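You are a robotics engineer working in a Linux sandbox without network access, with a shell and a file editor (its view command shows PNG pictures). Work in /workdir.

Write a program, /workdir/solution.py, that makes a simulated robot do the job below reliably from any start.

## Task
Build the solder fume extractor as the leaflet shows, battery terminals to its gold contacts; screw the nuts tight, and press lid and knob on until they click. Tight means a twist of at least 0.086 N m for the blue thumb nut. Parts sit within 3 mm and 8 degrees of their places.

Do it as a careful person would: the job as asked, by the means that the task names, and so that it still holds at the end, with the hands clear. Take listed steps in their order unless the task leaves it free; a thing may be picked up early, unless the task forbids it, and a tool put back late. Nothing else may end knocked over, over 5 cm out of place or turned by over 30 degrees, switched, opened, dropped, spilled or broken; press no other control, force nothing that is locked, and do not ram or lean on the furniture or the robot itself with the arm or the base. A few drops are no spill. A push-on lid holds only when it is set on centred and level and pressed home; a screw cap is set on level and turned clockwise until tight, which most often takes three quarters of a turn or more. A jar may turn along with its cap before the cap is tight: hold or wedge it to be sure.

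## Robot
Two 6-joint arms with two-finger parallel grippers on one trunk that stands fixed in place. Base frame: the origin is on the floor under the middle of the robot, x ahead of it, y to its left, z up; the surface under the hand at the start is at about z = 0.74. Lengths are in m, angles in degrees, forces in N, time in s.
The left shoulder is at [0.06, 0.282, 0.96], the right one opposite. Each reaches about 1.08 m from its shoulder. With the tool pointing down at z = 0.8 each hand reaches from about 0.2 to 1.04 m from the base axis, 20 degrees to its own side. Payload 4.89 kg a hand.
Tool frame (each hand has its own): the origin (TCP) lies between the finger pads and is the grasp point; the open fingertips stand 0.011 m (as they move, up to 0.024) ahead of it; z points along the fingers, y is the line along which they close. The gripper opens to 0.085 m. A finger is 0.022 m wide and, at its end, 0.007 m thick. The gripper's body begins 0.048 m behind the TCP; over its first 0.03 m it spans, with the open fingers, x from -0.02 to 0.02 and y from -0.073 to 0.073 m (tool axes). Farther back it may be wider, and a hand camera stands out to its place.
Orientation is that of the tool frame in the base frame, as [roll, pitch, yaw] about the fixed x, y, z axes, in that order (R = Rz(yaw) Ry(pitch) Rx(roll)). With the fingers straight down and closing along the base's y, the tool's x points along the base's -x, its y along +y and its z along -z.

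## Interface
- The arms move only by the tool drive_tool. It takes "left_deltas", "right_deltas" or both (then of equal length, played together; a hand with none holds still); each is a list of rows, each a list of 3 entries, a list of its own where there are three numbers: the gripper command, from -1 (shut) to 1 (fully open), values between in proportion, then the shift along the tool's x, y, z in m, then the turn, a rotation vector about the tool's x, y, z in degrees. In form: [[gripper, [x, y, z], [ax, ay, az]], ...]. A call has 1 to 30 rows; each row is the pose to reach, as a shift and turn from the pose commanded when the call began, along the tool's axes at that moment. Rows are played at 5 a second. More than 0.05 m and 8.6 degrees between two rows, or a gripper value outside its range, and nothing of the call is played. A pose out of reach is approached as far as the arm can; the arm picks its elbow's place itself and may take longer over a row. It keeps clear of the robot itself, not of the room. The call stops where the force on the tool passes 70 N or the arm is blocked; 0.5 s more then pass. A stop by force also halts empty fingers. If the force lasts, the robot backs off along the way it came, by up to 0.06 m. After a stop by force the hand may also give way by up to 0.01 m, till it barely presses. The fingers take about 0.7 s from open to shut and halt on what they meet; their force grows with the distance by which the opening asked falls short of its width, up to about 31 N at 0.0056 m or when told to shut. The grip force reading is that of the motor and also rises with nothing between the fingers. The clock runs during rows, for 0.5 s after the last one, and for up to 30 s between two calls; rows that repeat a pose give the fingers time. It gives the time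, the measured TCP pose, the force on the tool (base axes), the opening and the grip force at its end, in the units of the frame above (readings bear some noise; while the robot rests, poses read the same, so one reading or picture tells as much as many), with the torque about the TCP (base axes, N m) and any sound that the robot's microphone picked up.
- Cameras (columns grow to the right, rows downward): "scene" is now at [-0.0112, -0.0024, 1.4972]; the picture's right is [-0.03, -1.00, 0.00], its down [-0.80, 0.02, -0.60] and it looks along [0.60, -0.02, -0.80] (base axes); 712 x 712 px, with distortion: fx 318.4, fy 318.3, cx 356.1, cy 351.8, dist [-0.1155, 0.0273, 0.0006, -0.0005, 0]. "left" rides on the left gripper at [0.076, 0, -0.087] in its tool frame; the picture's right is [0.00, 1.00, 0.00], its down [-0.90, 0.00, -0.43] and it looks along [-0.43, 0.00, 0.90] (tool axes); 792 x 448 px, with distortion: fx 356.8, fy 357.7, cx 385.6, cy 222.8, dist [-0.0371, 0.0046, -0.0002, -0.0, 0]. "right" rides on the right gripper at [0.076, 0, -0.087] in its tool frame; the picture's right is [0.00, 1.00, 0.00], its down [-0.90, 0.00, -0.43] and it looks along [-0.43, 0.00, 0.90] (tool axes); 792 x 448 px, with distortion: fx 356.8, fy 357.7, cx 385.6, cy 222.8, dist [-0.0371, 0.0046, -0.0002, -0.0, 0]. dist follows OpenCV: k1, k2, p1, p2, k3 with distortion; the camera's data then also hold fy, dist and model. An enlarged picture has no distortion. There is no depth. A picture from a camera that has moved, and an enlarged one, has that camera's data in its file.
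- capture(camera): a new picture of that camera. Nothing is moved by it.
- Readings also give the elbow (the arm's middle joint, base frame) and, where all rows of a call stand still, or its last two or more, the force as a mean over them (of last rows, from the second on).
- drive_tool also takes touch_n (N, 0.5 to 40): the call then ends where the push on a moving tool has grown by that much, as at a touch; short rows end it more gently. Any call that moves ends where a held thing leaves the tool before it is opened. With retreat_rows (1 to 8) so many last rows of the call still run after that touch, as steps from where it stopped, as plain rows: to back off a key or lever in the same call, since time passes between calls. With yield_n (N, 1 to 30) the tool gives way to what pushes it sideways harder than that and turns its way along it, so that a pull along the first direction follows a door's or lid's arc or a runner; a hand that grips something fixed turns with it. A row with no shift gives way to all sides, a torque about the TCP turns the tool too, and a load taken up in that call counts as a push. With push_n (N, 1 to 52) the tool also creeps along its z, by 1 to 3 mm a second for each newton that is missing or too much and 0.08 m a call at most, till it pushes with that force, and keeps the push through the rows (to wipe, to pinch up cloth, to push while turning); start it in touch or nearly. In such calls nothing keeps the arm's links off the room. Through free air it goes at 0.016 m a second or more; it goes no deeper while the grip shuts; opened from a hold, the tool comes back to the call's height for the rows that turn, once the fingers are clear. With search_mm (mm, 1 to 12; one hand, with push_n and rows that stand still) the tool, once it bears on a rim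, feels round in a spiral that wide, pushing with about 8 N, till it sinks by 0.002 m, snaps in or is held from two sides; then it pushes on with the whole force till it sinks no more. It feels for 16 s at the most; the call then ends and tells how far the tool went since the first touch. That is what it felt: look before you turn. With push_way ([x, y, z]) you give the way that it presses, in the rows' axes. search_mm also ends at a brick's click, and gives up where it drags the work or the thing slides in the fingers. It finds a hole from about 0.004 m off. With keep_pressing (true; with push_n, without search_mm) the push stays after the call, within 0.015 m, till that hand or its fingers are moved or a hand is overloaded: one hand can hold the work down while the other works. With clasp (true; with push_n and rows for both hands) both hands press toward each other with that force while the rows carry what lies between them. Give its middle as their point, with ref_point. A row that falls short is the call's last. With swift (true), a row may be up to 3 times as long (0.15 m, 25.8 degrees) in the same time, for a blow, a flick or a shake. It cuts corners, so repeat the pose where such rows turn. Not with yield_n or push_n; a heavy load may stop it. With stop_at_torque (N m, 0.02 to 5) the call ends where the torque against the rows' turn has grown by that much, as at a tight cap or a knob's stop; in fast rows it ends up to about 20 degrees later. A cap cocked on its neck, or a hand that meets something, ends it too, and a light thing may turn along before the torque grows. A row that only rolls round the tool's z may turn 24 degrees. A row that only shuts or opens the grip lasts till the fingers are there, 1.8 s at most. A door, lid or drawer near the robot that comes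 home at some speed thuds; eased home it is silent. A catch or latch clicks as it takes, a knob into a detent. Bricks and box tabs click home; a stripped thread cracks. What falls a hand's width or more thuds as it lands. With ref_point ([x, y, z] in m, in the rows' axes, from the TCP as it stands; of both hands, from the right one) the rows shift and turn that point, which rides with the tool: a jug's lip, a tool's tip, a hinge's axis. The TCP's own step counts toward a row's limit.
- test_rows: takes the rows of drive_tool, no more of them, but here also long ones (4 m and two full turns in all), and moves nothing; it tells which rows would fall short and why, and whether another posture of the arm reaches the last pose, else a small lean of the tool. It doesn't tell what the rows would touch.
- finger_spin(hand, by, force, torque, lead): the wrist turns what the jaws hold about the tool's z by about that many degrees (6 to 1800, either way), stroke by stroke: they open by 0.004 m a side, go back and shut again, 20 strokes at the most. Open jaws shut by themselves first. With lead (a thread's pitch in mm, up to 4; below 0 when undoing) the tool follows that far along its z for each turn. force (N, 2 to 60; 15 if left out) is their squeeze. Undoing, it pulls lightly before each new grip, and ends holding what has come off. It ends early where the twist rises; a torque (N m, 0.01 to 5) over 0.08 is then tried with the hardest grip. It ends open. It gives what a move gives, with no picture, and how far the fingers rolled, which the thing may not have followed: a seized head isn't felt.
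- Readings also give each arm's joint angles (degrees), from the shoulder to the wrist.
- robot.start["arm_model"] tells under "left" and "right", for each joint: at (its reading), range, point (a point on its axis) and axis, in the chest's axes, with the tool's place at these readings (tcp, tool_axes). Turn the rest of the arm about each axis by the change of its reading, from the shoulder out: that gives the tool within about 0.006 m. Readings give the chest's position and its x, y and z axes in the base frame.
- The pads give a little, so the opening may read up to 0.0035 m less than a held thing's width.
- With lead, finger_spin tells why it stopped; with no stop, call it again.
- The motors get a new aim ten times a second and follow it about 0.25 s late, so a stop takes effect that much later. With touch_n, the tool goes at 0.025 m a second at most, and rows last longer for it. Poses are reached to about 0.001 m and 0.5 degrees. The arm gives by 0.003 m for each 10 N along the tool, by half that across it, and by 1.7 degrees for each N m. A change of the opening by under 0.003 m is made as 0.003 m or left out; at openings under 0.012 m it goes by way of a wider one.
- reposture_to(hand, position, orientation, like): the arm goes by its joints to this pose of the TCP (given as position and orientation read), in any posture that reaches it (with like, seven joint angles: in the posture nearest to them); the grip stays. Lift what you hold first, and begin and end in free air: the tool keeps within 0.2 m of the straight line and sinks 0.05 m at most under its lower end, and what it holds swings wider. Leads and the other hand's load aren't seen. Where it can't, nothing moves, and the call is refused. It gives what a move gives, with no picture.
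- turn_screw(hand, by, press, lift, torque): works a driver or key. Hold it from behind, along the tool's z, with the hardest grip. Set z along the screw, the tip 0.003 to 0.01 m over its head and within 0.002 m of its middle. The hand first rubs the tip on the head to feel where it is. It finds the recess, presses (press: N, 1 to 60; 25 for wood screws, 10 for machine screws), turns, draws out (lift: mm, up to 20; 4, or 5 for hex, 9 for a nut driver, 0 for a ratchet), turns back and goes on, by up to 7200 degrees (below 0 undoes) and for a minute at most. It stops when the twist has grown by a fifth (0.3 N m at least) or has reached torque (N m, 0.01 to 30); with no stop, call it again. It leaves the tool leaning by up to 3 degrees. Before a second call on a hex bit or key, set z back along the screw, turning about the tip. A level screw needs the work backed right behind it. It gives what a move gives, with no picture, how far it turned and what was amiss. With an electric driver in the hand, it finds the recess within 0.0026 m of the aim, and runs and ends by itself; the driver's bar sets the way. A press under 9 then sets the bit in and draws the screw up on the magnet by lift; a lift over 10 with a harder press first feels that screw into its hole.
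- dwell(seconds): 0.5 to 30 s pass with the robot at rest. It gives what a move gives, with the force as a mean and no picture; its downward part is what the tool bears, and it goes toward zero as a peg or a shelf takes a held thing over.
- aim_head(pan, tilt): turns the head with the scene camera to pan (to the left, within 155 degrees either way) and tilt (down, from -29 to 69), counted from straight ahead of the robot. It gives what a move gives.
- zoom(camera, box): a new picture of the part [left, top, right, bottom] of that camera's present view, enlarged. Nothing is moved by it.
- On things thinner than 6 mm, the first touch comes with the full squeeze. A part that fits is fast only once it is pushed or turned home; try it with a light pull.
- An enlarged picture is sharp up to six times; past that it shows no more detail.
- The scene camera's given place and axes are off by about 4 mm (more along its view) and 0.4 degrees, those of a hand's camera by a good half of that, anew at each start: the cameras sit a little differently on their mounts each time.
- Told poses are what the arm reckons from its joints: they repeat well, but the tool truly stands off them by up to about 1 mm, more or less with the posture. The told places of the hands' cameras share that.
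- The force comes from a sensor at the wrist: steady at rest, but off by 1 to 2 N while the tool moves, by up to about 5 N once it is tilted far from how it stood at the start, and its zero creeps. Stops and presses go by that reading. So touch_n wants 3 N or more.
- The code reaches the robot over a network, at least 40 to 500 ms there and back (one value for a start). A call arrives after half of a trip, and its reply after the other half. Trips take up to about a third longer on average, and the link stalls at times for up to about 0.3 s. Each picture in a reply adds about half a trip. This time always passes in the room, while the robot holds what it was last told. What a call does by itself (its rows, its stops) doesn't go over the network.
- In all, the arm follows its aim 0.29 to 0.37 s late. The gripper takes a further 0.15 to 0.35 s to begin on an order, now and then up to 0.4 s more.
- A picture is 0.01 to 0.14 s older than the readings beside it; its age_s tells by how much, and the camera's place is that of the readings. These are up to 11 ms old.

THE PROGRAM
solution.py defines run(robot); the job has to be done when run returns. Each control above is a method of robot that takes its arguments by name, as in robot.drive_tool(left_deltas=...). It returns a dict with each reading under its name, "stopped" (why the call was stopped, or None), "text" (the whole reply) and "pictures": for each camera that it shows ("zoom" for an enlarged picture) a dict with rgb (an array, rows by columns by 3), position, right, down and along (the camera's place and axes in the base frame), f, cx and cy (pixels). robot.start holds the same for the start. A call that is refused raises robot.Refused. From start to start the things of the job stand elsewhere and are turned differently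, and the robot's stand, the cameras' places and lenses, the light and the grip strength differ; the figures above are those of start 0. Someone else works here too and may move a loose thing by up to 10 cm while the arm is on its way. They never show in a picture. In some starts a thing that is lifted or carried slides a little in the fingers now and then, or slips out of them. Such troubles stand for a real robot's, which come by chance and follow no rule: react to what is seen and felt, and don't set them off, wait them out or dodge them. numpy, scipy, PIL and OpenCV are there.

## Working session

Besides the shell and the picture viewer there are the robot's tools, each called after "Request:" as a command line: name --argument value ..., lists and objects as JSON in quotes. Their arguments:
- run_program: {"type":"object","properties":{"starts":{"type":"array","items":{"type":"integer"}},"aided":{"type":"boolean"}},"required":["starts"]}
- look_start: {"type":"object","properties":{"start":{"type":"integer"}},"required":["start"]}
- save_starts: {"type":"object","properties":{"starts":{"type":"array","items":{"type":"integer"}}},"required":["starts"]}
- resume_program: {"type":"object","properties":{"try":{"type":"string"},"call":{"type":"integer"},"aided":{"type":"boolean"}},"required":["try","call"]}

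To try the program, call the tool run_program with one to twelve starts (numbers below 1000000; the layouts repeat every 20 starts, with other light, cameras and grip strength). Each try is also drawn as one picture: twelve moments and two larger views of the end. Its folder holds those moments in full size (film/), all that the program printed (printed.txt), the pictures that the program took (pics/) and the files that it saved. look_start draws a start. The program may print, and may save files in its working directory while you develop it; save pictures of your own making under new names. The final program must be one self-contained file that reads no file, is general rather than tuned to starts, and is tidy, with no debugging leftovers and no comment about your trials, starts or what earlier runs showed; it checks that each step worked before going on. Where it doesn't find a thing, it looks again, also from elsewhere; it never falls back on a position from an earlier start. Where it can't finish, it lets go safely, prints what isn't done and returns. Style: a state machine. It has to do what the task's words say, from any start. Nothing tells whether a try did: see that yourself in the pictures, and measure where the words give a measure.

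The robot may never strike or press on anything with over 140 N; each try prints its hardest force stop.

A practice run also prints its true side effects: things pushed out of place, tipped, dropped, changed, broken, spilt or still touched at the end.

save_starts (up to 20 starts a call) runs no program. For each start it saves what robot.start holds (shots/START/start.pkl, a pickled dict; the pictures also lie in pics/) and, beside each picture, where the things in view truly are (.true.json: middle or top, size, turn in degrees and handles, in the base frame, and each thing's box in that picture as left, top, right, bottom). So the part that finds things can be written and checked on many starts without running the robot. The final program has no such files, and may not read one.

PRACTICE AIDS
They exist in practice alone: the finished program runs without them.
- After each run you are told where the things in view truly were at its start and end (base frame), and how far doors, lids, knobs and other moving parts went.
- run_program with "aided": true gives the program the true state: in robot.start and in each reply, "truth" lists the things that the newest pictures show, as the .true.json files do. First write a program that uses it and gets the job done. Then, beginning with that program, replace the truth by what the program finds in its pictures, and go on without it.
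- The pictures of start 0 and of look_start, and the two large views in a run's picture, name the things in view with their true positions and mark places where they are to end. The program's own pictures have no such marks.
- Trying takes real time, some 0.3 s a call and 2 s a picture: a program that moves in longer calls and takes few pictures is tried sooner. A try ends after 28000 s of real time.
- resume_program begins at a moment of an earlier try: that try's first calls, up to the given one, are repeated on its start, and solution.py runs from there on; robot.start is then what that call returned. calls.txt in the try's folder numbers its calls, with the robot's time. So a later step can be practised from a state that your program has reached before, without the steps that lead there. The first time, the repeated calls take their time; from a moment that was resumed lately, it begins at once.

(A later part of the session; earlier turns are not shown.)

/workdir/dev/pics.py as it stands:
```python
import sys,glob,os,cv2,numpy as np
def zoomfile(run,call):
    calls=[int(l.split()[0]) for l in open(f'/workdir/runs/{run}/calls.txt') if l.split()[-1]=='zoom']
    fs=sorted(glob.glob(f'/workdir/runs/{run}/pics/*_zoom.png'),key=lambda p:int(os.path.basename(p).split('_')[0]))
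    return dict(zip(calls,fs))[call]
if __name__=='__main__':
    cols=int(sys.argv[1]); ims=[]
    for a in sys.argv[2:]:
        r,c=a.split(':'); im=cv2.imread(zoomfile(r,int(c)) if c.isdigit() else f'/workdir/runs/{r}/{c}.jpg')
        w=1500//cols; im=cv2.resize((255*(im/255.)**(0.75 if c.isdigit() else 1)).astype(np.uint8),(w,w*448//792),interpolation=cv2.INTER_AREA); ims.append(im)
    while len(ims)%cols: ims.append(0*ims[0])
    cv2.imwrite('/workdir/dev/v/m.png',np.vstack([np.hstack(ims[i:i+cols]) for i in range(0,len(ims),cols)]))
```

Request:
run_program --starts '[100,101,102,103,104,105,106,107,108,109,110,111]'

```text
start 100: the program ran to its end; ended at 1444 s after 430 calls; force stops 0; side effects: none; picture: runs/021_start100/film.png
truly, at the start (base frame, m): extractor base middle [0.57, -0.04, 0.787], turned -37.0 degrees; carbon filter middle [0.657, -0.213, 0.752], turned -86.0 degrees; dust filter middle [0.662, -0.295, 0.751], turned -86.0 degrees; fan duct middle [0.547, 0.239, 0.76], turned -90.0 degrees; extractor fan middle [0.547, 0.145, 0.756], turned -90.0 degrees; finger guard middle [0.651, 0.239, 0.75], turned -90.0 degrees; nine volt battery middle [0.55, -0.21, 0.752], turned -86.0 degrees; battery lid middle [0.555, -0.274, 0.754], turned -86.0 degrees; speed knob middle [0.559, -0.336, 0.752], turned -86.0 degrees; blue thumb nut middle [0.622, 0.173, 0.754], turned -90.0 degrees; blue thumb nut middle [0.672, 0.173, 0.754], turned -90.0 degrees; blue thumb nut middle [0.622, 0.123, 0.754], turned -90.0 degrees; blue thumb nut middle [0.672, 0.123, 0.754], turned -90.0 degrees; fan parts tray middle [0.599, 0.192, 0.746], turned -90.0 degrees; filter parts tray middle [0.602, -0.269, 0.746], turned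 -86.0 degrees; fume extractor leaflet middle [0.849, 0.035, 0.873], turned -88.0 degrees
truly, at the end (base frame, m): extractor base middle [0.569, -0.04, 0.787], turned -37.0 degrees; fan duct middle [0.536, -0.015, 0.778], turned -127.0 degrees; extractor fan middle [0.536, -0.015, 0.806], turned -127.0 degrees; finger guard middle [0.536, -0.015, 0.825], turned -127.0 degrees; battery lid middle [0.593, -0.058, 0.773], turned -37.0 degrees; speed knob middle [0.625, -0.082, 0.774], turned -123.0 degrees; blue thumb nut middle [0.57, -0.01, 0.832], turned -156.0 degrees; blue thumb nut middle [0.54, -0.05, 0.832], turned -158.0 degrees; blue thumb nut middle [0.5, -0.02, 0.832], turned -155.0 degrees; blue thumb nut middle [0.53, 0.02, 0.832], turned -164.0 degrees; orange workshop t-shirt middle [0.609, -0.539, 0.776], its own corners (two of the hem, then the upper outer ends) [[0.613, -0.458, 0.742], [0.632, -0.534, 0.741], [0.511, -0.555, 0.741], [0.682, -0.478, 0.743]], the middle of its top edge [0.557, -0.629, 0.742], 17% lying open; yellow plug middle [0.427, 0.635, 0.746], turned -90.0 degrees; filter parts tray middle [0.602, -0.269, 0.746], turned -86.0 degrees; fan parts tray middle [0.599, 0.19, 0.746], turned -90.0 degrees
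The fume extractor is built.

start 101: the program ran to its end; ended at 1317 s after 392 calls; force stops 0; side effects: none; picture: runs/021_start101/film.png
truly, at the start (base frame, m): extractor base middle [0.566, -0.036, 0.787], turned 131.0 degrees; carbon filter middle [0.657, -0.2, 0.752], turned -90.0 degrees; dust filter middle [0.657, -0.282, 0.751], turned -90.0 degrees; fan duct middle [0.547, 0.239, 0.76], turned -90.0 degrees; extractor fan middle [0.547, 0.145, 0.756], turned -90.0 degrees; finger guard middle [0.651, 0.239, 0.75], turned -90.0 degrees; nine volt battery middle [0.551, -0.19, 0.752], turned -90.0 degrees; battery lid middle [0.551, -0.254, 0.754], turned -90.0 degrees; speed knob middle [0.551, -0.316, 0.752], turned -90.0 degrees; blue thumb nut middle [0.622, 0.173, 0.754], turned -90.0 degrees; blue thumb nut middle [0.672, 0.173, 0.754], turned -90.0 degrees; blue thumb nut middle [0.622, 0.123, 0.754], turned -90.0 degrees; blue thumb nut middle [0.672, 0.123, 0.754], turned -90.0 degrees; filter parts tray middle [0.599, -0.252, 0.746], turned -90.0 degrees; fan parts tray middle [0.599, 0.192, 0.746], turned -90.0 degrees; orange workshop t-shirt middle [0.609, -0.539, 0.776], its own corners (two of the hem, then the upper outer ends) [[0.613, -0.458, 0.742], [0.632, -0.534, 0.741], [0.511, -0.555, 0.741], [0.682, -0.478, 0.743]], the middle of its top edge [0.557, -0.629, 0.742], 17% lying open
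truly, at the end (base frame, m): extractor base middle [0.567, -0.036, 0.787], turned 131.0 degrees; carbon filter middle [0.593, -0.068, 0.77], turned -49.0 degrees; fan duct middle [0.595, -0.067, 0.778], turned -49.0 degrees; extractor fan middle [0.595, -0.067, 0.806], turned -49.0 degrees; finger guard middle [0.594, -0.067, 0.825], turned -49.0 degrees; battery lid middle [0.547, -0.013, 0.773], turned -49.0 degrees; speed knob middle [0.521, 0.018, 0.774], turned -139.0 degrees; blue thumb nut middle [0.559, -0.065, 0.832], turned -79.0 degrees; blue thumb nut middle [0.597, -0.032, 0.832], turned -79.0 degrees; blue thumb nut middle [0.629, -0.07, 0.832], turned -74.0 degrees; blue thumb nut middle [0.591, -0.103, 0.832], turned -83.0 degrees; orange workshop t-shirt middle [0.609, -0.539, 0.776], its own corners (two of the hem, then the upper outer ends) [[0.613, -0.458, 0.742], [0.632, -0.534, 0.741], [0.511, -0.555, 0.741], [0.682, -0.478, 0.743]], the middle of its top edge [0.557, -0.629, 0.742], 17% lying open; yellow plug middle [0.427, 0.635, 0.746], turned -90.0 degrees; filter parts tray middle [0.599, -0.252, 0.746], turned -90.0 degrees; fan parts tray middle [0.599, 0.193, 0.746], turned -90.0 degrees
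The fume extractor is built.

start 102: the program ran to its end; ended at 1392 s after 380 calls; force stops 0; side effects: none; picture: runs/021_start102/film.png
truly, at the start (base frame, m): extractor base middle [0.666, 0.017, 0.787], turned 153.0 degrees; carbon filter middle [0.755, -0.151, 0.752], turned -90.0 degrees; dust filter middle [0.755, -0.233, 0.751], turned -90.0 degrees; fan duct middle [0.647, 0.289, 0.76], turned -90.0 degrees; extractor fan middle [0.647, 0.195, 0.756], turned -90.0 degrees; finger guard middle [0.751, 0.289, 0.75], turned -90.0 degrees; nine volt battery middle [0.649, -0.141, 0.752], turned -90.0 degrees; battery lid middle [0.649, -0.205, 0.754], turned -90.0 degrees; speed knob middle [0.649, -0.267, 0.752], turned -90.0 degrees; blue thumb nut middle [0.722, 0.223, 0.754], turned -90.0 degrees; blue thumb nut middle [0.772, 0.223, 0.754], turned -90.0 degrees; blue thumb nut middle [0.722, 0.173, 0.754], turned -90.0 degrees; blue thumb nut middle [0.772, 0.173, 0.754], turned -90.0 degrees; filter parts tray middle [0.697, -0.203, 0.746], turned -90.0 degrees; fan parts tray middle [0.699, 0.242, 0.746], turned -90.0 degrees; orange workshop t-shirt middle [0.709, -0.488, 0.776], its own corners (two of the hem, then the upper outer ends) [[0.714, -0.408, 0.742], [0.732, -0.484, 0.741], [0.611, -0.505, 0.741], [0.782, -0.428, 0.743]], the middle of its top edge [0.657, -0.579, 0.742], 17% lying open
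truly, at the end (base frame, m): extractor base middle [0.665, 0.016, 0.787], turned 152.0 degrees; carbon filter middle [0.702, -0.005, 0.77], turned -118.0 degrees; dust filter middle [0.702, -0.005, 0.782], turned -118.0 degrees; fan duct middle [0.702, -0.005, 0.778], turned -119.0 degrees; extractor fan middle [0.702, -0.005, 0.806], turned -118.0 degrees; finger guard middle [0.702, -0.005, 0.825], turned -118.0 degrees; nine volt battery middle [0.638, 0.03, 0.77], turned 152.0 degrees; battery lid middle [0.639, 0.03, 0.773], turned -28.0 degrees; speed knob middle [0.603, 0.049, 0.774], turned -118.0 degrees; blue thumb nut middle [0.668, -0.015, 0.832], turned -147.0 degrees; blue thumb nut middle [0.692, 0.029, 0.832], turned -152.0 degrees; blue thumb nut middle [0.736, 0.006, 0.832], turned -150.0 degrees; blue thumb nut middle [0.712, -0.038, 0.832], turned -154.0 degrees; orange workshop t-shirt middle [0.709, -0.488, 0.776], its own corners (two of the hem, then the upper outer ends) [[0.714, -0.408, 0.742], [0.732, -0.484, 0.741], [0.611, -0.505, 0.741], [0.782, -0.428, 0.743]], the middle of its top edge [0.657, -0.579, 0.742], 17% lying open; yellow plug middle [0.526, 0.685, 0.746], turned -90.0 degrees; fan parts tray middle [0.699, 0.243, 0.746], turned -90.0 degrees
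The fume extractor is built.

start 103: the program ran to its end; ended at 1278 s after 391 calls; force stops 0; side effects: none; picture: runs/021_start103/film.png
truly, at the start (base frame, m): extractor base middle [0.61, 0.011, 0.787], turned -15.0 degrees; carbon filter middle [0.657, -0.2, 0.752], turned -90.0 degrees; dust filter middle [0.657, -0.282, 0.751], turned -90.0 degrees; fan duct middle [0.547, 0.239, 0.76], turned -90.0 degrees; extractor fan middle [0.547, 0.145, 0.756], turned -90.0 degrees; finger guard middle [0.651, 0.239, 0.75], turned -90.0 degrees; nine volt battery middle [0.551, -0.19, 0.752], turned -90.0 degrees; battery lid middle [0.59, -0.246, 0.754], turned 97.0 degrees; speed knob middle [0.551, -0.316, 0.752], turned -90.0 degrees; blue thumb nut middle [0.622, 0.173, 0.754], turned -90.0 degrees; blue thumb nut middle [0.672, 0.173, 0.754], turned -90.0 degrees; blue thumb nut middle [0.622, 0.123, 0.754], turned -90.0 degrees; blue thumb nut middle [0.672, 0.123, 0.754], turned -90.0 degrees; filter parts tray middle [0.599, -0.252, 0.746], turned -90.0 degrees; fan parts tray middle [0.599, 0.192, 0.746], turned -90.0 degrees; fume extractor leaflet middle [0.876, -0.036, 0.873], turned -88.0 degrees
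truly, at the end (base frame, m): extractor base middle [0.608, 0.013, 0.787], turned -16.0 degrees; carbon filter middle [0.568, 0.025, 0.77], turned -106.0 degrees; fan duct middle [0.568, 0.025, 0.778], turned -105.0 degrees; extractor fan middle [0.568, 0.025, 0.806], turned -106.0 degrees; finger guard middle [0.568, 0.025, 0.825], turned -106.0 degrees; battery lid middle [0.637, 0.005, 0.773], turned 164.0 degrees; speed knob middle [0.676, -0.006, 0.774], turned -106.0 degrees; blue thumb nut middle [0.537, 0.008, 0.832], turned -141.0 degrees; blue thumb nut middle [0.551, 0.056, 0.832], turned -150.0 degrees; blue thumb nut middle [0.599, 0.042, 0.832], turned 175.0 degrees; blue thumb nut middle [0.585, -0.006, 0.832], turned -139.0 degrees; orange workshop t-shirt middle [0.609, -0.539, 0.776], its own corners (two of the hem, then the upper outer ends) [[0.613, -0.458, 0.742], [0.632, -0.534, 0.741], [0.511, -0.555, 0.741], [0.682, -0.478, 0.743]], the middle of its top edge [0.557, -0.629, 0.742], 17% lying open; yellow plug middle [0.427, 0.635, 0.746], turned -90.0 degrees; filter parts tray middle [0.599, -0.252, 0.746], turned -90.0 degrees; fan parts tray middle [0.599, 0.192, 0.746], turned -90.0 degrees
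The fume extractor is built.

start 104: the program ran to its end; ended at 1315 s after 396 calls; force stops 0; side effects: none; picture: runs/021_start104/film.png
truly, at the start (base frame, m): extractor base middle [0.627, -0.042, 0.787], turned 6.0 degrees; carbon filter middle [0.662, -0.241, 0.752], turned -92.0 degrees; dust filter middle [0.66, -0.323, 0.751], turned -92.0 degrees; fan duct middle [0.559, 0.247, 0.76], turned -94.0 degrees; extractor fan middle [0.552, 0.154, 0.756], turned -94.0 degrees; finger guard middle [0.663, 0.239, 0.75], turned -94.0 degrees; nine volt battery middle [0.557, -0.227, 0.752], turned -92.0 degrees; battery lid middle [0.573, -0.298, 0.754], turned 130.0 degrees; speed knob middle [0.552, -0.353, 0.752], turned -92.0 degrees; blue thumb nut middle [0.629, 0.176, 0.754], turned -94.0 degrees; blue thumb nut middle [0.678, 0.172, 0.754], turned -94.0 degrees; blue thumb nut middle [0.625, 0.126, 0.754], turned -94.0 degrees; blue thumb nut middle [0.675, 0.122, 0.754], turned -94.0 degrees; filter parts tray middle [0.603, -0.291, 0.746], turned -92.0 degrees; fan parts tray middle [0.607, 0.196, 0.746], turned -94.0 degrees; fume extractor leaflet middle [0.866, 0.011, 0.873], turned -91.0 degrees
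truly, at the end (base frame, m): extractor base middle [0.625, -0.041, 0.787], turned 6.0 degrees; carbon filter middle [0.583, -0.045, 0.77], turned -86.0 degrees; fan duct middle [0.583, -0.046, 0.778], turned -85.0 degrees; extractor fan middle [0.584, -0.045, 0.806], turned -84.0 degrees; finger guard middle [0.584, -0.044, 0.825], turned -85.0 degrees; battery lid middle [0.655, -0.038, 0.773], turned -174.0 degrees; speed knob middle [0.695, -0.034, 0.774], turned -87.0 degrees; blue thumb nut middle [0.606, -0.018, 0.832], turned -116.0 degrees; blue thumb nut middle [0.611, -0.067, 0.832], turned -122.0 degrees; blue thumb nut middle [0.561, -0.072, 0.832], turned -124.0 degrees; blue thumb nut middle [0.556, -0.023, 0.832], turned -127.0 degrees; orange workshop t-shirt middle [0.609, -0.539, 0.776], its own corners (two of the hem, then the upper outer ends) [[0.613, -0.458, 0.742], [0.632, -0.534, 0.741], [0.511, -0.555, 0.741], [0.682, -0.478, 0.743]], the middle of its top edge [0.557, -0.629, 0.742], 17% lying open; filter parts tray middle [0.603, -0.291, 0.746], turned -92.0 degrees; yellow plug middle [0.427, 0.635, 0.746], turned -90.0 degrees; fan parts tray middle [0.607, 0.196, 0.746], turned -94.0 degrees
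battery: the right hand was stopped: stopped in row 5 (right hand): the held thing left the tool; the commanded pose is now the measured one
The fume extractor is built.

start 105: the program ran to its end; ended at 1278 s after 382 calls; force stops 0; side effects: none; picture: runs/021_start105/film.png
truly, at the start (base frame, m): extractor base middle [0.555, -0.053, 0.787], turned -22.0 degrees; carbon filter middle [0.657, -0.2, 0.752], turned -90.0 degrees; dust filter middle [0.657, -0.282, 0.751], turned -90.0 degrees; fan duct middle [0.547, 0.239, 0.76], turned -90.0 degrees; extractor fan middle [0.547, 0.145, 0.756], turned -90.0 degrees; finger guard middle [0.651, 0.239, 0.75], turned -90.0 degrees; nine volt battery middle [0.551, -0.19, 0.752], turned -90.0 degrees; battery lid middle [0.588, -0.26, 0.754], turned -112.0 degrees; speed knob middle [0.551, -0.316, 0.752], turned -90.0 degrees; blue thumb nut middle [0.622, 0.173, 0.754], turned -90.0 degrees; blue thumb nut middle [0.672, 0.173, 0.754], turned -90.0 degrees; blue thumb nut middle [0.622, 0.123, 0.754], turned -90.0 degrees; blue thumb nut middle [0.672, 0.123, 0.754], turned -90.0 degrees; fan parts tray middle [0.599, 0.192, 0.746], turned -90.0 degrees; filter parts tray middle [0.599, -0.252, 0.746], turned -90.0 degrees; fume extractor leaflet middle [0.863, -0.064, 0.873], turned -86.0 degrees
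truly, at the end (base frame, m): extractor base middle [0.552, -0.051, 0.787], turned -22.0 degrees; fan duct middle [0.513, -0.035, 0.778], turned -112.0 degrees; extractor fan middle [0.513, -0.035, 0.806], turned -112.0 degrees; finger guard middle [0.514, -0.035, 0.825], turned -112.0 degrees; battery lid middle [0.58, -0.062, 0.773], turned 158.0 degrees; speed knob middle [0.617, -0.077, 0.774], turned -112.0 degrees; blue thumb nut middle [0.546, -0.021, 0.832], turned -140.0 degrees; blue thumb nut middle [0.527, -0.068, 0.832], turned -142.0 degrees; blue thumb nut middle [0.481, -0.049, 0.832], turned -142.0 degrees; blue thumb nut middle [0.5, -0.003, 0.832], turned -146.0 degrees; orange workshop t-shirt middle [0.609, -0.539, 0.776], its own corners (two of the hem, then the upper outer ends) [[0.613, -0.458, 0.742], [0.632, -0.534, 0.741], [0.511, -0.555, 0.741], [0.682, -0.478, 0.743]], the middle of its top edge [0.557, -0.629, 0.742], 17% lying open; yellow plug middle [0.427, 0.635, 0.746], turned -90.0 degrees; filter parts tray middle [0.599, -0.252, 0.746], turned -90.0 degrees; fan parts tray middle [0.599, 0.192, 0.746], turned -90.0 degrees
The fume extractor is built.

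start 106: the program ran to its end; ended at 1394 s after 394 calls; force stops 0; side effects: none; picture: runs/021_start106/film.png
truly, at the start (base frame, m): extractor base middle [0.569, -0.074, 0.787], turned -154.0 degrees; carbon filter middle [0.664, -0.286, 0.752], turned -94.0 degrees; dust filter middle [0.659, -0.368, 0.751], turned -94.0 degrees; fan duct middle [0.549, 0.197, 0.76], turned -96.0 degrees; extractor fan middle [0.54, 0.104, 0.756], turned -96.0 degrees; finger guard middle [0.653, 0.187, 0.75], turned -96.0 degrees; nine volt battery middle [0.559, -0.269, 0.752], turned -94.0 degrees; battery lid middle [0.555, -0.333, 0.754], turned -94.0 degrees; speed knob middle [0.551, -0.395, 0.752], turned -94.0 degrees; blue thumb nut middle [0.617, 0.124, 0.754], turned -96.0 degrees; blue thumb nut middle [0.667, 0.119, 0.754], turned -96.0 degrees; blue thumb nut middle [0.612, 0.074, 0.754], turned -96.0 degrees; blue thumb nut middle [0.662, 0.069, 0.754], turned -96.0 degrees; fan parts tray middle [0.596, 0.145, 0.746], turned -96.0 degrees; filter parts tray middle [0.603, -0.334, 0.746], turned -94.0 degrees; fume extractor leaflet middle [0.854, -0.006, 0.873], turned -87.0 degrees
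truly, at the end (base frame, m): extractor base middle [0.568, -0.074, 0.787], turned -153.0 degrees; fan duct middle [0.606, -0.055, 0.778], turned -63.0 degrees; extractor fan middle [0.605, -0.055, 0.806], turned -63.0 degrees; finger guard middle [0.605, -0.055, 0.825], turned -63.0 degrees; battery lid middle [0.542, -0.087, 0.773], turned -153.0 degrees; speed knob middle [0.506, -0.105, 0.774], turned -66.0 degrees; blue thumb nut middle [0.595, -0.088, 0.832], turned -100.0 degrees; blue thumb nut middle [0.572, -0.044, 0.832], turned -101.0 degrees; blue thumb nut middle [0.617, -0.021, 0.832], turned -100.0 degrees; blue thumb nut middle [0.639, -0.066, 0.832], turned -106.0 degrees; yellow plug middle [0.427, 0.585, 0.746], turned -90.0 degrees; filter parts tray middle [0.603, -0.334, 0.746], turned -94.0 degrees; orange workshop t-shirt middle [0.609, -0.589, 0.776], its own corners (two of the hem, then the upper outer ends) [[0.613, -0.508, 0.742], [0.632, -0.584, 0.741], [0.511, -0.605, 0.741], [0.682, -0.528, 0.743]], the middle of its top edge [0.557, -0.679, 0.742], 17% lying open; fan parts tray middle [0.596, 0.145, 0.746], turned -96.0 degrees
The fume extractor is built.

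start 107: the program ran to its end; ended at 1348 s after 415 calls; force stops 0; side effects: none; picture: runs/021_start107/film.png
truly, at the start (base frame, m): extractor base middle [0.62, -0.151, 0.787], turned 26.0 degrees; carbon filter middle [0.707, -0.344, 0.752], turned -98.0 degrees; dust filter middle [0.695, -0.425, 0.751], turned -98.0 degrees; fan duct middle [0.599, 0.136, 0.76], turned -89.0 degrees; extractor fan middle [0.601, 0.042, 0.756], turned -89.0 degrees; finger guard middle [0.703, 0.139, 0.75], turned -89.0 degrees; nine volt battery middle [0.642, -0.317, 0.752], turned -8.0 degrees; battery lid middle [0.595, -0.382, 0.754], turned -98.0 degrees; speed knob middle [0.586, -0.443, 0.752], turned -98.0 degrees; blue thumb nut middle [0.675, 0.072, 0.754], turned -89.0 degrees; blue thumb nut middle [0.725, 0.073, 0.754], turned -89.0 degrees; blue thumb nut middle [0.676, 0.022, 0.754], turned -89.0 degrees; blue thumb nut middle [0.726, 0.023, 0.754], turned -89.0 degrees; filter parts tray middle [0.642, -0.387, 0.746], turned -98.0 degrees; fan parts tray middle [0.652, 0.09, 0.746], turned -89.0 degrees; fume extractor leaflet middle [0.895, -0.166, 0.873], turned -96.0 degrees
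truly, at the end (base frame, m): extractor base middle [0.619, -0.151, 0.787], turned 26.0 degrees; fan duct middle [0.581, -0.17, 0.778], turned -64.0 degrees; extractor fan middle [0.581, -0.17, 0.806], turned -64.0 degrees; finger guard middle [0.581, -0.169, 0.825], turned -64.0 degrees; battery lid middle [0.646, -0.139, 0.773], turned -155.0 degrees; speed knob middle [0.682, -0.121, 0.774], turned -73.0 degrees; blue thumb nut middle [0.569, -0.203, 0.832], turned -99.0 degrees; blue thumb nut middle [0.548, -0.158, 0.832], turned -100.0 degrees; blue thumb nut middle [0.593, -0.136, 0.832], turned -89.0 degrees; blue thumb nut middle [0.614, -0.181, 0.832], turned -98.0 degrees; yellow plug middle [0.476, 0.535, 0.746], turned -90.0 degrees; filter parts tray middle [0.642, -0.387, 0.746], turned -98.0 degrees; orange workshop t-shirt middle [0.659, -0.638, 0.776], its own corners (two of the hem, then the upper outer ends) [[0.664, -0.558, 0.742], [0.682, -0.634, 0.741], [0.561, -0.655, 0.741], [0.732, -0.578, 0.743]], the middle of its top edge [0.607, -0.729, 0.742], 17% lying open
carbon filter: a finger met something on the way down
carbon filter: a finger met something on the way down
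The fume extractor is built.

start 108: the program ran to its end; ended at 1421 s after 402 calls; force stops 0; side effects: none; picture: runs/021_start108/film.png
truly, at the start (base frame, m): extractor base middle [0.638, -0.022, 0.787], turned -87.0 degrees; carbon filter middle [0.661, -0.217, 0.752], turned -89.0 degrees; dust filter middle [0.662, -0.299, 0.751], turned -89.0 degrees; fan duct middle [0.547, 0.239, 0.76], turned -90.0 degrees; extractor fan middle [0.547, 0.145, 0.756], turned -90.0 degrees; finger guard middle [0.651, 0.239, 0.75], turned -90.0 degrees; nine volt battery middle [0.554, -0.208, 0.752], turned -89.0 degrees; battery lid middle [0.555, -0.272, 0.754], turned -89.0 degrees; speed knob middle [0.556, -0.334, 0.752], turned -89.0 degrees; blue thumb nut middle [0.622, 0.173, 0.754], turned -90.0 degrees; blue thumb nut middle [0.672, 0.173, 0.754], turned -90.0 degrees; blue thumb nut middle [0.622, 0.123, 0.754], turned -90.0 degrees; blue thumb nut middle [0.672, 0.123, 0.754], turned -90.0 degrees; filter parts tray middle [0.603, -0.27, 0.746], turned -89.0 degrees; fume extractor leaflet middle [0.843, -0.088, 0.873], turned -94.0 degrees; orange workshop t-shirt middle [0.609, -0.539, 0.776], its own corners (two of the hem, then the upper outer ends) [[0.613, -0.458, 0.742], [0.632, -0.534, 0.741], [0.511, -0.555, 0.741], [0.682, -0.478, 0.743]], the middle of its top edge [0.557, -0.629, 0.742], 17% lying open
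truly, at the end (base frame, m): extractor base middle [0.637, -0.021, 0.787], turned -87.0 degrees; fan duct middle [0.635, 0.021, 0.778], turned -87.0 degrees; extractor fan middle [0.635, 0.021, 0.806], turned -87.0 degrees; finger guard middle [0.635, 0.021, 0.825], turned -87.0 degrees; battery lid middle [0.639, -0.051, 0.773], turned -87.0 degrees; speed knob middle [0.641, -0.09, 0.774], turned -173.0 degrees; blue thumb nut middle [0.608, 0.045, 0.832], turned -116.0 degrees; blue thumb nut middle [0.658, 0.048, 0.832], turned -120.0 degrees; blue thumb nut middle [0.661, -0.002, 0.832], turned -119.0 degrees; blue thumb nut middle [0.611, -0.005, 0.832], turned -121.0 degrees; orange workshop t-shirt middle [0.609, -0.539, 0.776], its own corners (two of the hem, then the upper outer ends) [[0.613, -0.458, 0.742], [0.632, -0.534, 0.741], [0.511, -0.555, 0.741], [0.682, -0.478, 0.743]], the middle of its top edge [0.557, -0.629, 0.742], 17% lying open; yellow plug middle [0.427, 0.635, 0.746], turned -90.0 degrees; filter parts tray middle [0.603, -0.27, 0.746], turned -89.0 degrees; fan parts tray middle [0.599, 0.192, 0.746], turned -90.0 degrees
The fume extractor is built.

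start 109: the program ran to its end; ended at 1405 s after 423 calls; force stops 0; side effects: none; picture: runs/021_start109/film.png
truly, at the start (base frame, m): extractor base middle [0.66, -0.02, 0.787], turned -99.0 degrees; carbon filter middle [0.707, -0.2, 0.752], turned -90.0 degrees; dust filter middle [0.707, -0.282, 0.751], turned -90.0 degrees; fan duct middle [0.597, 0.239, 0.76], turned -90.0 degrees; extractor fan middle [0.597, 0.145, 0.756], turned -90.0 degrees; finger guard middle [0.701, 0.239, 0.75], turned -90.0 degrees; nine volt battery middle [0.615, -0.178, 0.752], turned 95.0 degrees; battery lid middle [0.601, -0.254, 0.754], turned -90.0 degrees; speed knob middle [0.601, -0.316, 0.752], turned -90.0 degrees; blue thumb nut middle [0.672, 0.173, 0.754], turned -90.0 degrees; blue thumb nut middle [0.722, 0.173, 0.754], turned -90.0 degrees; blue thumb nut middle [0.672, 0.123, 0.754], turned -90.0 degrees; blue thumb nut middle [0.722, 0.123, 0.754], turned -90.0 degrees; filter parts tray middle [0.649, -0.252, 0.746], turned -90.0 degrees; fan parts tray middle [0.649, 0.192, 0.746], turned -90.0 degrees; yellow plug middle [0.477, 0.635, 0.746], turned -90.0 degrees
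truly, at the end (base frame, m): extractor base middle [0.662, -0.018, 0.787], turned -98.0 degrees; fan duct middle [0.668, 0.023, 0.778], turned -98.0 degrees; extractor fan middle [0.667, 0.024, 0.806], turned -98.0 degrees; finger guard middle [0.667, 0.024, 0.825], turned -98.0 degrees; battery lid middle [0.658, -0.048, 0.773], turned 82.0 degrees; speed knob middle [0.652, -0.087, 0.774], turned -8.0 degrees; blue thumb nut middle [0.689, -0.005, 0.832], turned -129.0 degrees; blue thumb nut middle [0.639, 0.002, 0.832], turned -130.0 degrees; blue thumb nut middle [0.646, 0.052, 0.832], turned -128.0 degrees; blue thumb nut middle [0.696, 0.045, 0.832], turned -137.0 degrees; orange workshop t-shirt middle [0.659, -0.539, 0.776], its own corners (two of the hem, then the upper outer ends) [[0.663, -0.458, 0.742], [0.682, -0.534, 0.741], [0.561, -0.555, 0.741], [0.732, -0.478, 0.743]], the middle of its top edge [0.607, -0.629, 0.742], 17% lying open; yellow plug middle [0.477, 0.635, 0.746], turned -90.0 degrees; filter parts tray middle [0.649, -0.252, 0.746], turned -90.0 degrees; fan parts tray middle [0.649, 0.192, 0.746], turned -90.0 degrees
The fume extractor is built.

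start 110: the program ran to its end; ended at 1307 s after 388 calls; force stops 0; side effects: none; picture: runs/021_start110/film.png
truly, at the start (base frame, m): extractor base middle [0.648, -0.034, 0.787], turned -165.0 degrees; carbon filter middle [0.712, -0.214, 0.752], turned -94.0 degrees; dust filter middle [0.706, -0.296, 0.751], turned -94.0 degrees; fan duct middle [0.597, 0.239, 0.76], turned -90.0 degrees; extractor fan middle [0.597, 0.145, 0.756], turned -90.0 degrees; finger guard middle [0.701, 0.239, 0.75], turned -90.0 degrees; nine volt battery middle [0.607, -0.196, 0.752], turned -94.0 degrees; battery lid middle [0.602, -0.26, 0.754], turned -94.0 degrees; speed knob middle [0.597, -0.322, 0.752], turned -94.0 degrees; blue thumb nut middle [0.672, 0.173, 0.754], turned -90.0 degrees; blue thumb nut middle [0.722, 0.173, 0.754], turned -90.0 degrees; blue thumb nut middle [0.672, 0.123, 0.754], turned -90.0 degrees; blue thumb nut middle [0.722, 0.123, 0.754], turned -90.0 degrees; filter parts tray middle [0.65, -0.262, 0.746], turned -94.0 degrees; fan parts tray middle [0.649, 0.192, 0.746], turned -90.0 degrees; yellow plug middle [0.477, 0.635, 0.746], turned -90.0 degrees
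truly, at the end (base frame, m): extractor base middle [0.648, -0.033, 0.787], turned -165.0 degrees; fan duct middle [0.689, -0.022, 0.778], turned -75.0 degrees; extractor fan middle [0.689, -0.022, 0.806], turned -75.0 degrees; finger guard middle [0.689, -0.022, 0.825], turned -75.0 degrees; battery lid middle [0.619, -0.041, 0.773], turned -165.0 degrees; speed knob middle [0.581, -0.051, 0.774], turned -80.0 degrees; blue thumb nut middle [0.706, 0.009, 0.832], turned -105.0 degrees; blue thumb nut middle [0.719, -0.04, 0.832], turned -108.0 degrees; blue thumb nut middle [0.671, -0.053, 0.832], turned -98.0 degrees; blue thumb nut middle [0.658, -0.004, 0.832], turned -111.0 degrees; orange workshop t-shirt middle [0.659, -0.539, 0.776], its own corners (two of the hem, then the upper outer ends) [[0.663, -0.458, 0.742], [0.682, -0.534, 0.741], [0.561, -0.555, 0.741], [0.732, -0.478, 0.743]], the middle of its top edge [0.607, -0.629, 0.742], 17% lying open; yellow plug middle [0.477, 0.635, 0.746], turned -90.0 degrees; filter parts tray middle [0.65, -0.262, 0.746], turned -94.0 degrees; fan parts tray middle [0.649, 0.194, 0.746], turned -90.0 degrees
The fume extractor is built.

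start 111: the program ran to its end; ended at 1386 s after 416 calls; force stops 0; side effects: none; picture: runs/021_start111/film.png
truly, at the start (base frame, m): extractor base middle [0.663, -0.059, 0.787], turned -175.0 degrees; carbon filter middle [0.707, -0.25, 0.752], turned -90.0 degrees; dust filter middle [0.707, -0.332, 0.751], turned -90.0 degrees; fan duct middle [0.597, 0.189, 0.76], turned -90.0 degrees; extractor fan middle [0.597, 0.095, 0.756], turned -90.0 degrees; finger guard middle [0.701, 0.189, 0.75], turned -90.0 degrees; nine volt battery middle [0.642, -0.252, 0.752], turned -98.0 degrees; battery lid middle [0.601, -0.304, 0.754], turned -90.0 degrees; speed knob middle [0.601, -0.366, 0.752], turned -90.0 degrees; blue thumb nut middle [0.672, 0.123, 0.754], turned -90.0 degrees; blue thumb nut middle [0.722, 0.123, 0.754], turned -90.0 degrees; blue thumb nut middle [0.672, 0.073, 0.754], turned -90.0 degrees; blue thumb nut middle [0.722, 0.073, 0.754], turned -90.0 degrees; filter parts tray middle [0.649, -0.302, 0.746], turned -90.0 degrees; fan parts tray middle [0.649, 0.142, 0.746], turned -90.0 degrees; orange workshop t-shirt middle [0.659, -0.588, 0.776], its own corners (two of the hem, then the upper outer ends) [[0.664, -0.508, 0.742], [0.682, -0.584, 0.741], [0.561, -0.605, 0.741], [0.732, -0.528, 0.743]], the middle of its top edge [0.607, -0.679, 0.742], 17% lying open
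truly, at the end (base frame, m): extractor base middle [0.663, -0.059, 0.787], turned -175.0 degrees; carbon filter middle [0.705, -0.055, 0.77], turned -85.0 degrees; fan duct middle [0.706, -0.056, 0.778], turned -85.0 degrees; extractor fan middle [0.706, -0.056, 0.806], turned -85.0 degrees; finger guard middle [0.706, -0.056, 0.825], turned -85.0 degrees; battery lid middle [0.633, -0.061, 0.773], turned 5.0 degrees; speed knob middle [0.594, -0.065, 0.774], turned -85.0 degrees; blue thumb nut middle [0.682, -0.082, 0.832], turned -113.0 degrees; blue thumb nut middle [0.678, -0.033, 0.832], turned -117.0 degrees; blue thumb nut middle [0.728, -0.028, 0.832], turned -114.0 degrees; blue thumb nut middle [0.732, -0.078, 0.832], turned -122.0 degrees; yellow plug middle [0.476, 0.585, 0.746], turned -90.0 degrees; orange workshop t-shirt middle [0.659, -0.588, 0.776], its own corners (two of the hem, then the upper outer ends) [[0.664, -0.508, 0.742], [0.682, -0.584, 0.741], [0.561, -0.605, 0.741], [0.732, -0.528, 0.743]], the middle of its top edge [0.607, -0.679, 0.742], 17% lying open; filter parts tray middle [0.649, -0.302, 0.746], turned -90.0 degrees
The fume extractor is built.
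```

```bash
cd /workdir; sed -n 1,75p runs/021_start107/calls.txt | cut -c1-150 | paste - - - ; ls runs/021_start107/pics | head -60 | tr '\n' ' '
```

```text
1 1.1 s dwell	2 1.3 s capture	3 2.6 s dwell
4 2.8 s capture	5 5.9 s drive_tool	6 8.2 s drive_tool
7 9.5 s aim_head	8 9.6 s capture	9 9.9 s zoom
10 10.2 s zoom	11 10.5 s zoom	12 10.8 s zoom
13 44.5 s drive_tool	14 44.7 s zoom	15 48.9 s drive_tool
16 49.1 s zoom	17 55.1 s drive_tool	18 55.3 s zoom
19 59.6 s drive_tool	20 59.8 s zoom	21 62.5 s drive_tool
22 62.7 s zoom	23 67.5 s drive_tool	24 67.6 s zoom
25 71.6 s drive_tool	26 71.8 s zoom	27 73.5 s drive_tool
28 75.4 s drive_tool	29 77.3 s drive_tool	30 80.2 s drive_tool
31 82.5 s drive_tool	32 82.6 s zoom	33 86.7 s drive_tool
34 86.9 s zoom	35 88.6 s drive_tool	36 90.5 s drive_tool
37 92.4 s drive_tool	38 95.3 s drive_tool	39 97.6 s drive_tool
40 97.8 s zoom	41 102.4 s drive_tool	42 102.6 s zoom
43 104.3 s drive_tool	44 106.6 s drive_tool	45 107.7 s drive_tool
46 108.8 s drive_tool	47 111.5 s drive_tool	48 113.4 s drive_tool
49 117.3 s drive_tool	50 117.4 s zoom	51 119.1 s drive_tool
52 124.2 s drive_tool	53 124.3 s zoom	54 124.9 s zoom
55 127.0 s drive_tool	56 128.1 s drive_tool	57 129.2 s drive_tool
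58 130.2 s drive_tool	59 131.3 s drive_tool	60 132.4 s drive_tool
61 134.7 s drive_tool	62 136.1 s drive_tool	63 138.0 s drive_tool
64 140.2 s drive_tool	65 140.4 s zoom	66 141.1 s zoom
67 146.2 s drive_tool	68 146.3 s zoom	69 150.1 s drive_tool
70 150.3 s zoom	71 151.9 s drive_tool	72 154.0 s drive_tool
73 156.8 s drive_tool	74 158.7 s drive_tool	75 162.8 s drive_tool
000_left.json 000_left.png 000_right.json 000_right.png 000_scene.json 000_scene.png 002_left.json 002_left.png 004_right.json 004_right.png 009_scene.json 009_scene.png 010_zoom.json 010_zoom.png 011_zoom.json 011_zoom.png 012_zoom.json 012_zoom.png 013_zoom.json 013_zoom.png 016_zoom.json 016_zoom.png 018_zoom.json 018_zoom.png 021_zoom.json 021_zoom.png 023_zoom.json 023_zoom.png 026_zoom.json 026_zoom.png 028_zoom.json 028_zoom.png 031_zoom.json 031_zoom.png 039_zoom.json 039_zoom.png 042_zoom.json 042_zoom.png 050_zoom.json 050_zoom.png 052_zoom.json 052_zoom.png 062_zoom.json 062_zoom.png 067_zoom.json 067_zoom.png 068_zoom.json 068_zoom.png 081_zoom.json 081_zoom.png 082_zoom.json 082_zoom.png 084_zoom.json 084_zoom.png 087_zoom.json 087_zoom.png 094_zoom.json 094_zoom.png 098_zoom.json 098_zoom.png 
```

```bash
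cd /workdir; sed -n 300,400p runs/021_start104/calls.txt | cut -c1-150 | paste - - - -
```

```text
300 1096.2 s drive_tool	301 1099.1 s drive_tool	302 1099.2 s zoom	303 1104.5 s drive_tool
304 1104.6 s zoom	305 1106.3 s drive_tool	306 1108.0 s drive_tool	307 1109.0 s drive_tool
308 1110.9 s drive_tool	309 1112.7 s drive_tool	310 1114.2 s drive_tool	311 1116.8 s drive_tool
312 1120.5 s drive_tool	313 1120.6 s zoom	314 1121.5 s zoom	315 1124.9 s drive_tool
316 1125.0 s zoom	317 1141.6 s drive_tool	318 1141.7 s zoom	319 1145.3 s drive_tool
320 1145.4 s zoom	321 1175.5 s zoom	322 1183.8 s drive_tool	323 1183.9 s zoom
324 1185.8 s drive_tool	325 1187.7 s drive_tool	326 1189.7 s drive_tool	327 1191.4 s drive_tool
328 1195.6 s drive_tool	329 1195.7 s zoom	330 1197.5 s drive_tool	331 1202.3 s drive_tool
332 1202.4 s zoom	333 1202.8 s zoom	334 1205.2 s drive_tool	335 1206.2 s drive_tool
336 1207.1 s drive_tool	337 1208.1 s drive_tool	338 1209.0 s drive_tool	339 1210.0 s drive_tool
340 1212.1 s drive_tool	341 1213.1 s drive_tool	342 1215.0 s drive_tool	343 1216.8 s drive_tool
344 1218.9 s drive_tool	345 1219.0 s zoom	346 1220.0 s zoom	347 1224.0 s drive_tool
348 1224.1 s zoom	349 1228.4 s drive_tool	350 1228.5 s zoom	351 1230.1 s drive_tool
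352 1232.3 s drive_tool	353 1233.2 s drive_tool	354 1234.2 s drive_tool	355 1235.9 s drive_tool
356 1237.7 s drive_tool	357 1241.6 s drive_tool	358 1241.7 s zoom	359 1243.5 s drive_tool
360 1248.3 s drive_tool	361 1248.4 s zoom	362 1248.8 s zoom	363 1251.2 s drive_tool
364 1253.5 s drive_tool	365 1255.2 s drive_tool	366 1257.6 s drive_tool	367 1259.9 s drive_tool
368 1261.7 s drive_tool	369 1263.8 s drive_tool	370 1263.9 s zoom	371 1264.9 s zoom
372 1269.6 s drive_tool	373 1269.7 s zoom	374 1273.1 s drive_tool	375 1273.2 s zoom
376 1274.9 s drive_tool	377 1277.0 s drive_tool	378 1278.8 s drive_tool	379 1280.5 s drive_tool
380 1284.8 s drive_tool	381 1284.9 s zoom	382 1286.8 s drive_tool	383 1291.4 s drive_tool
384 1291.5 s zoom	385 1292.0 s zoom	386 1294.3 s drive_tool	387 1295.3 s drive_tool
388 1297.4 s drive_tool	389 1299.7 s drive_tool	390 1302.0 s drive_tool	391 1304.3 s drive_tool
392 1306.1 s drive_tool	393 1308.2 s drive_tool	394 1308.3 s zoom	395 1309.3 s zoom
396 1314.5 s drive_tool			
```

```bash
cd /workdir/dev; python3 pics.py 3 021_start107:24 021_start107:26 021_start107:32 021_start107:34 021_start107:40 021_start107:42 021_start104:304 021_start104:318 021_start104:323 021_start104:332 021_start104:345 021_start104:346
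```

```text
(no output)
```

View /workdir/dev/v/m.png

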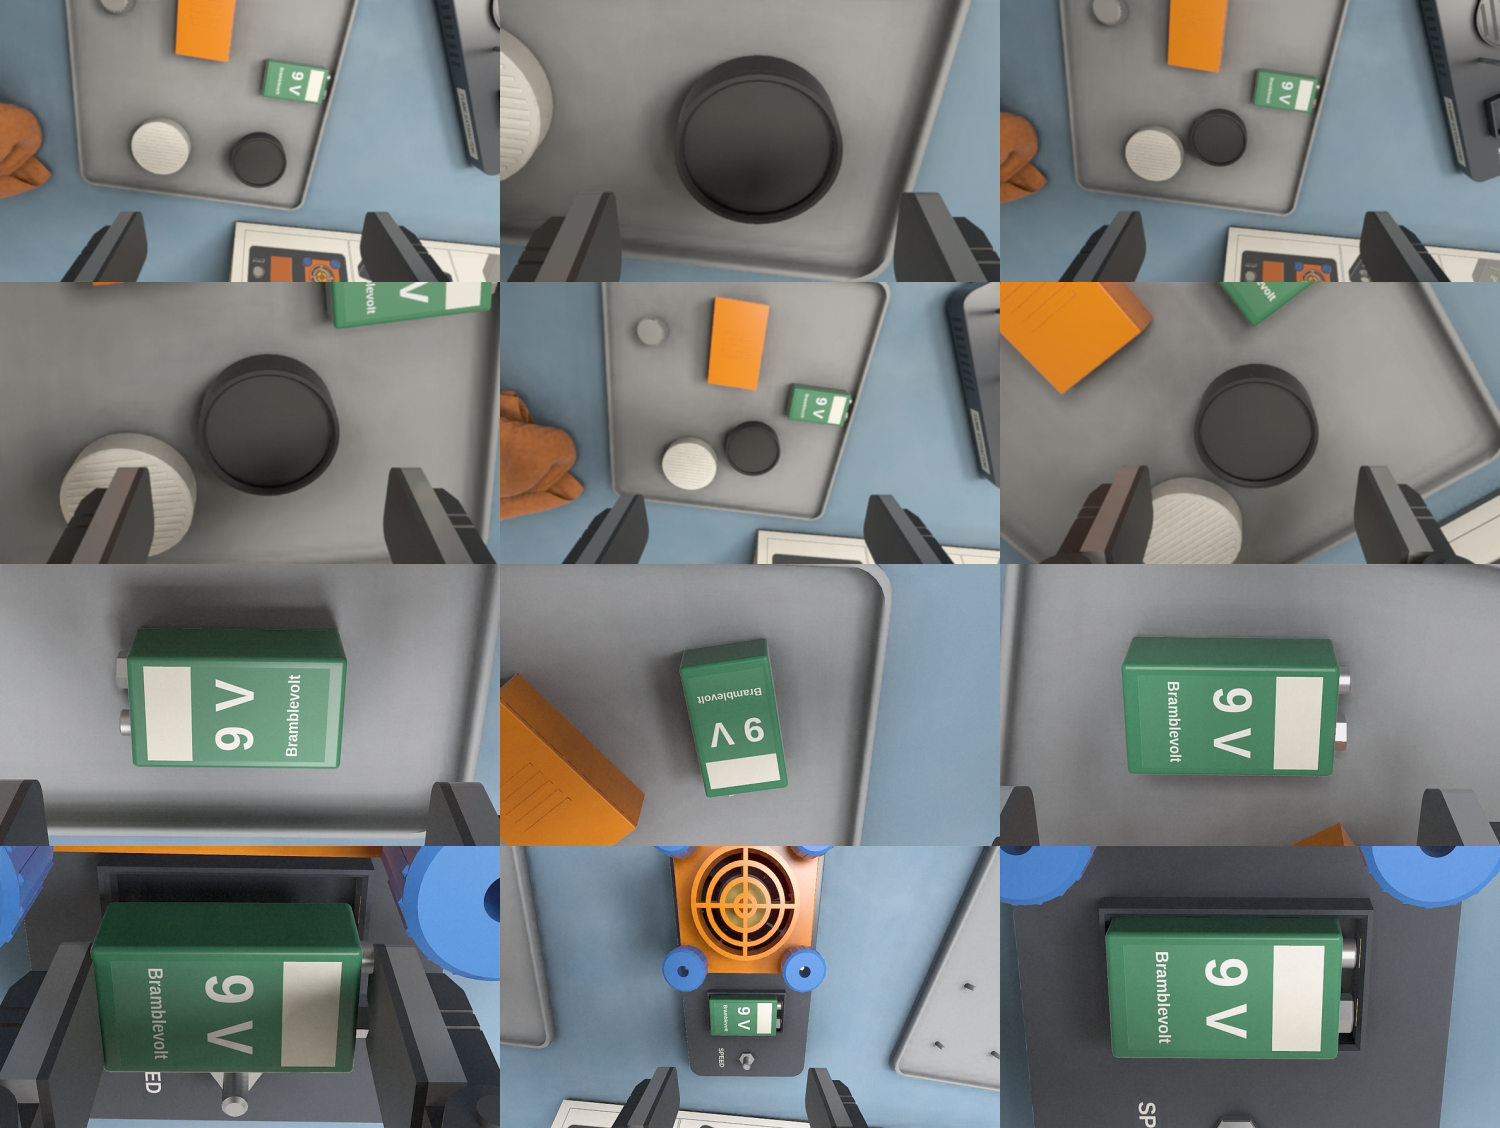

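View /workdir/runs/021_start107/film.png

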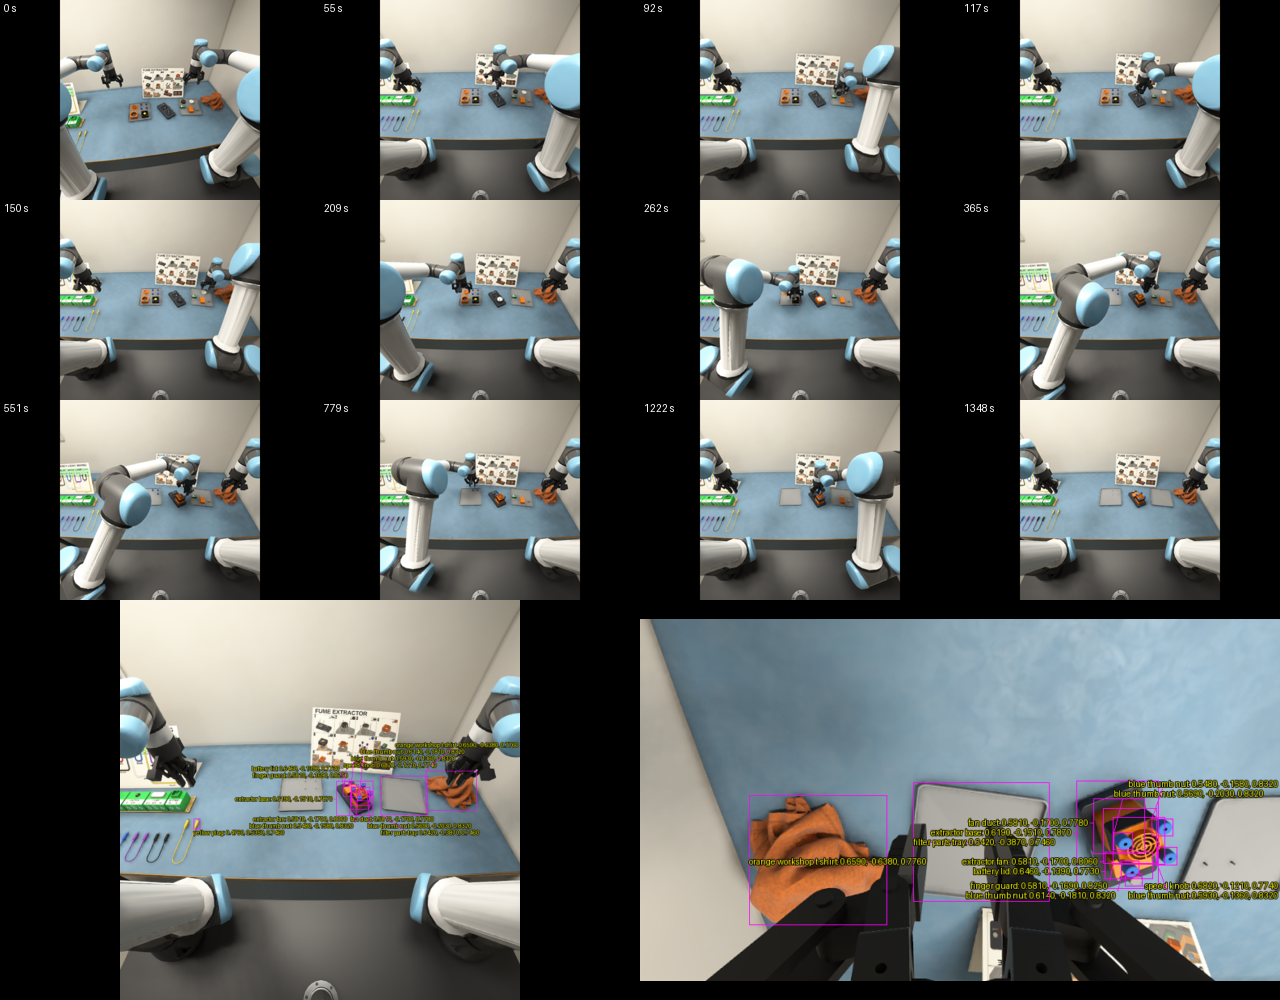

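```bash
cd /workdir; ls dev/v | head -80; ls runs | tr '\n' ' '; du -sh runs; df -h /workdir | tail -1
```

```text
a.png
all.png
b.png
c.png
f1.pkl
f1.txt
f6.pkl
fit60_182.pkl
fit61_256.pkl
fit61_272.pkl
fit62_144.pkl
fit63_98.pkl
fit64_113.pkl
fit66_85.pkl
fit67_168.pkl
fit69_52.pkl
g1.pkl
h2.pkl
h2.txt
lay0.png
lay1.png
leaf.png
m.png
m1.pkl
o1.txt
o2.txt
right.pkl
tiles.png
trays.png
002_start0 003_start0 004_start0 004_start1 005_start0 006_start0 007_start20 007_start21 007_start22 007_start23 007_start24 007_start25 007_start26 007_start27 007_start28 007_start29 007_start30 007_start31 008_start0 009_start0 010_start32 010_start33 011_start32 012_start40 012_start41 012_start42 012_start43 012_start44 012_start45 012_start46 012_start47 012_start48 012_start49 012_start50 012_start51 013_start60 013_start61 013_start62 013_start63 013_start64 013_start65 013_start66 013_start67 013_start68 013_start69 013_start70 013_start71 014_start60 014_start61 015_start62 015_start63 015_start64 015_start65 015_start66 015_start67 015_start68 015_start69 015_start70 015_start71 016_start72 016_start73 017_start80 018_start81 018_start82 018_start83 019_start81 019_start83 020_start84 020_start85 020_start86 020_start87 020_start88 020_start89 020_start90 020_start91 021_start100 021_start101 021_start102 021_start103 021_start104 021_start105 021_start106 021_start107 021_start108 021_start109 021_start110 021_start111 4.2G	runs
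/dev/vda        252G  5.7G   76G   7% /
```

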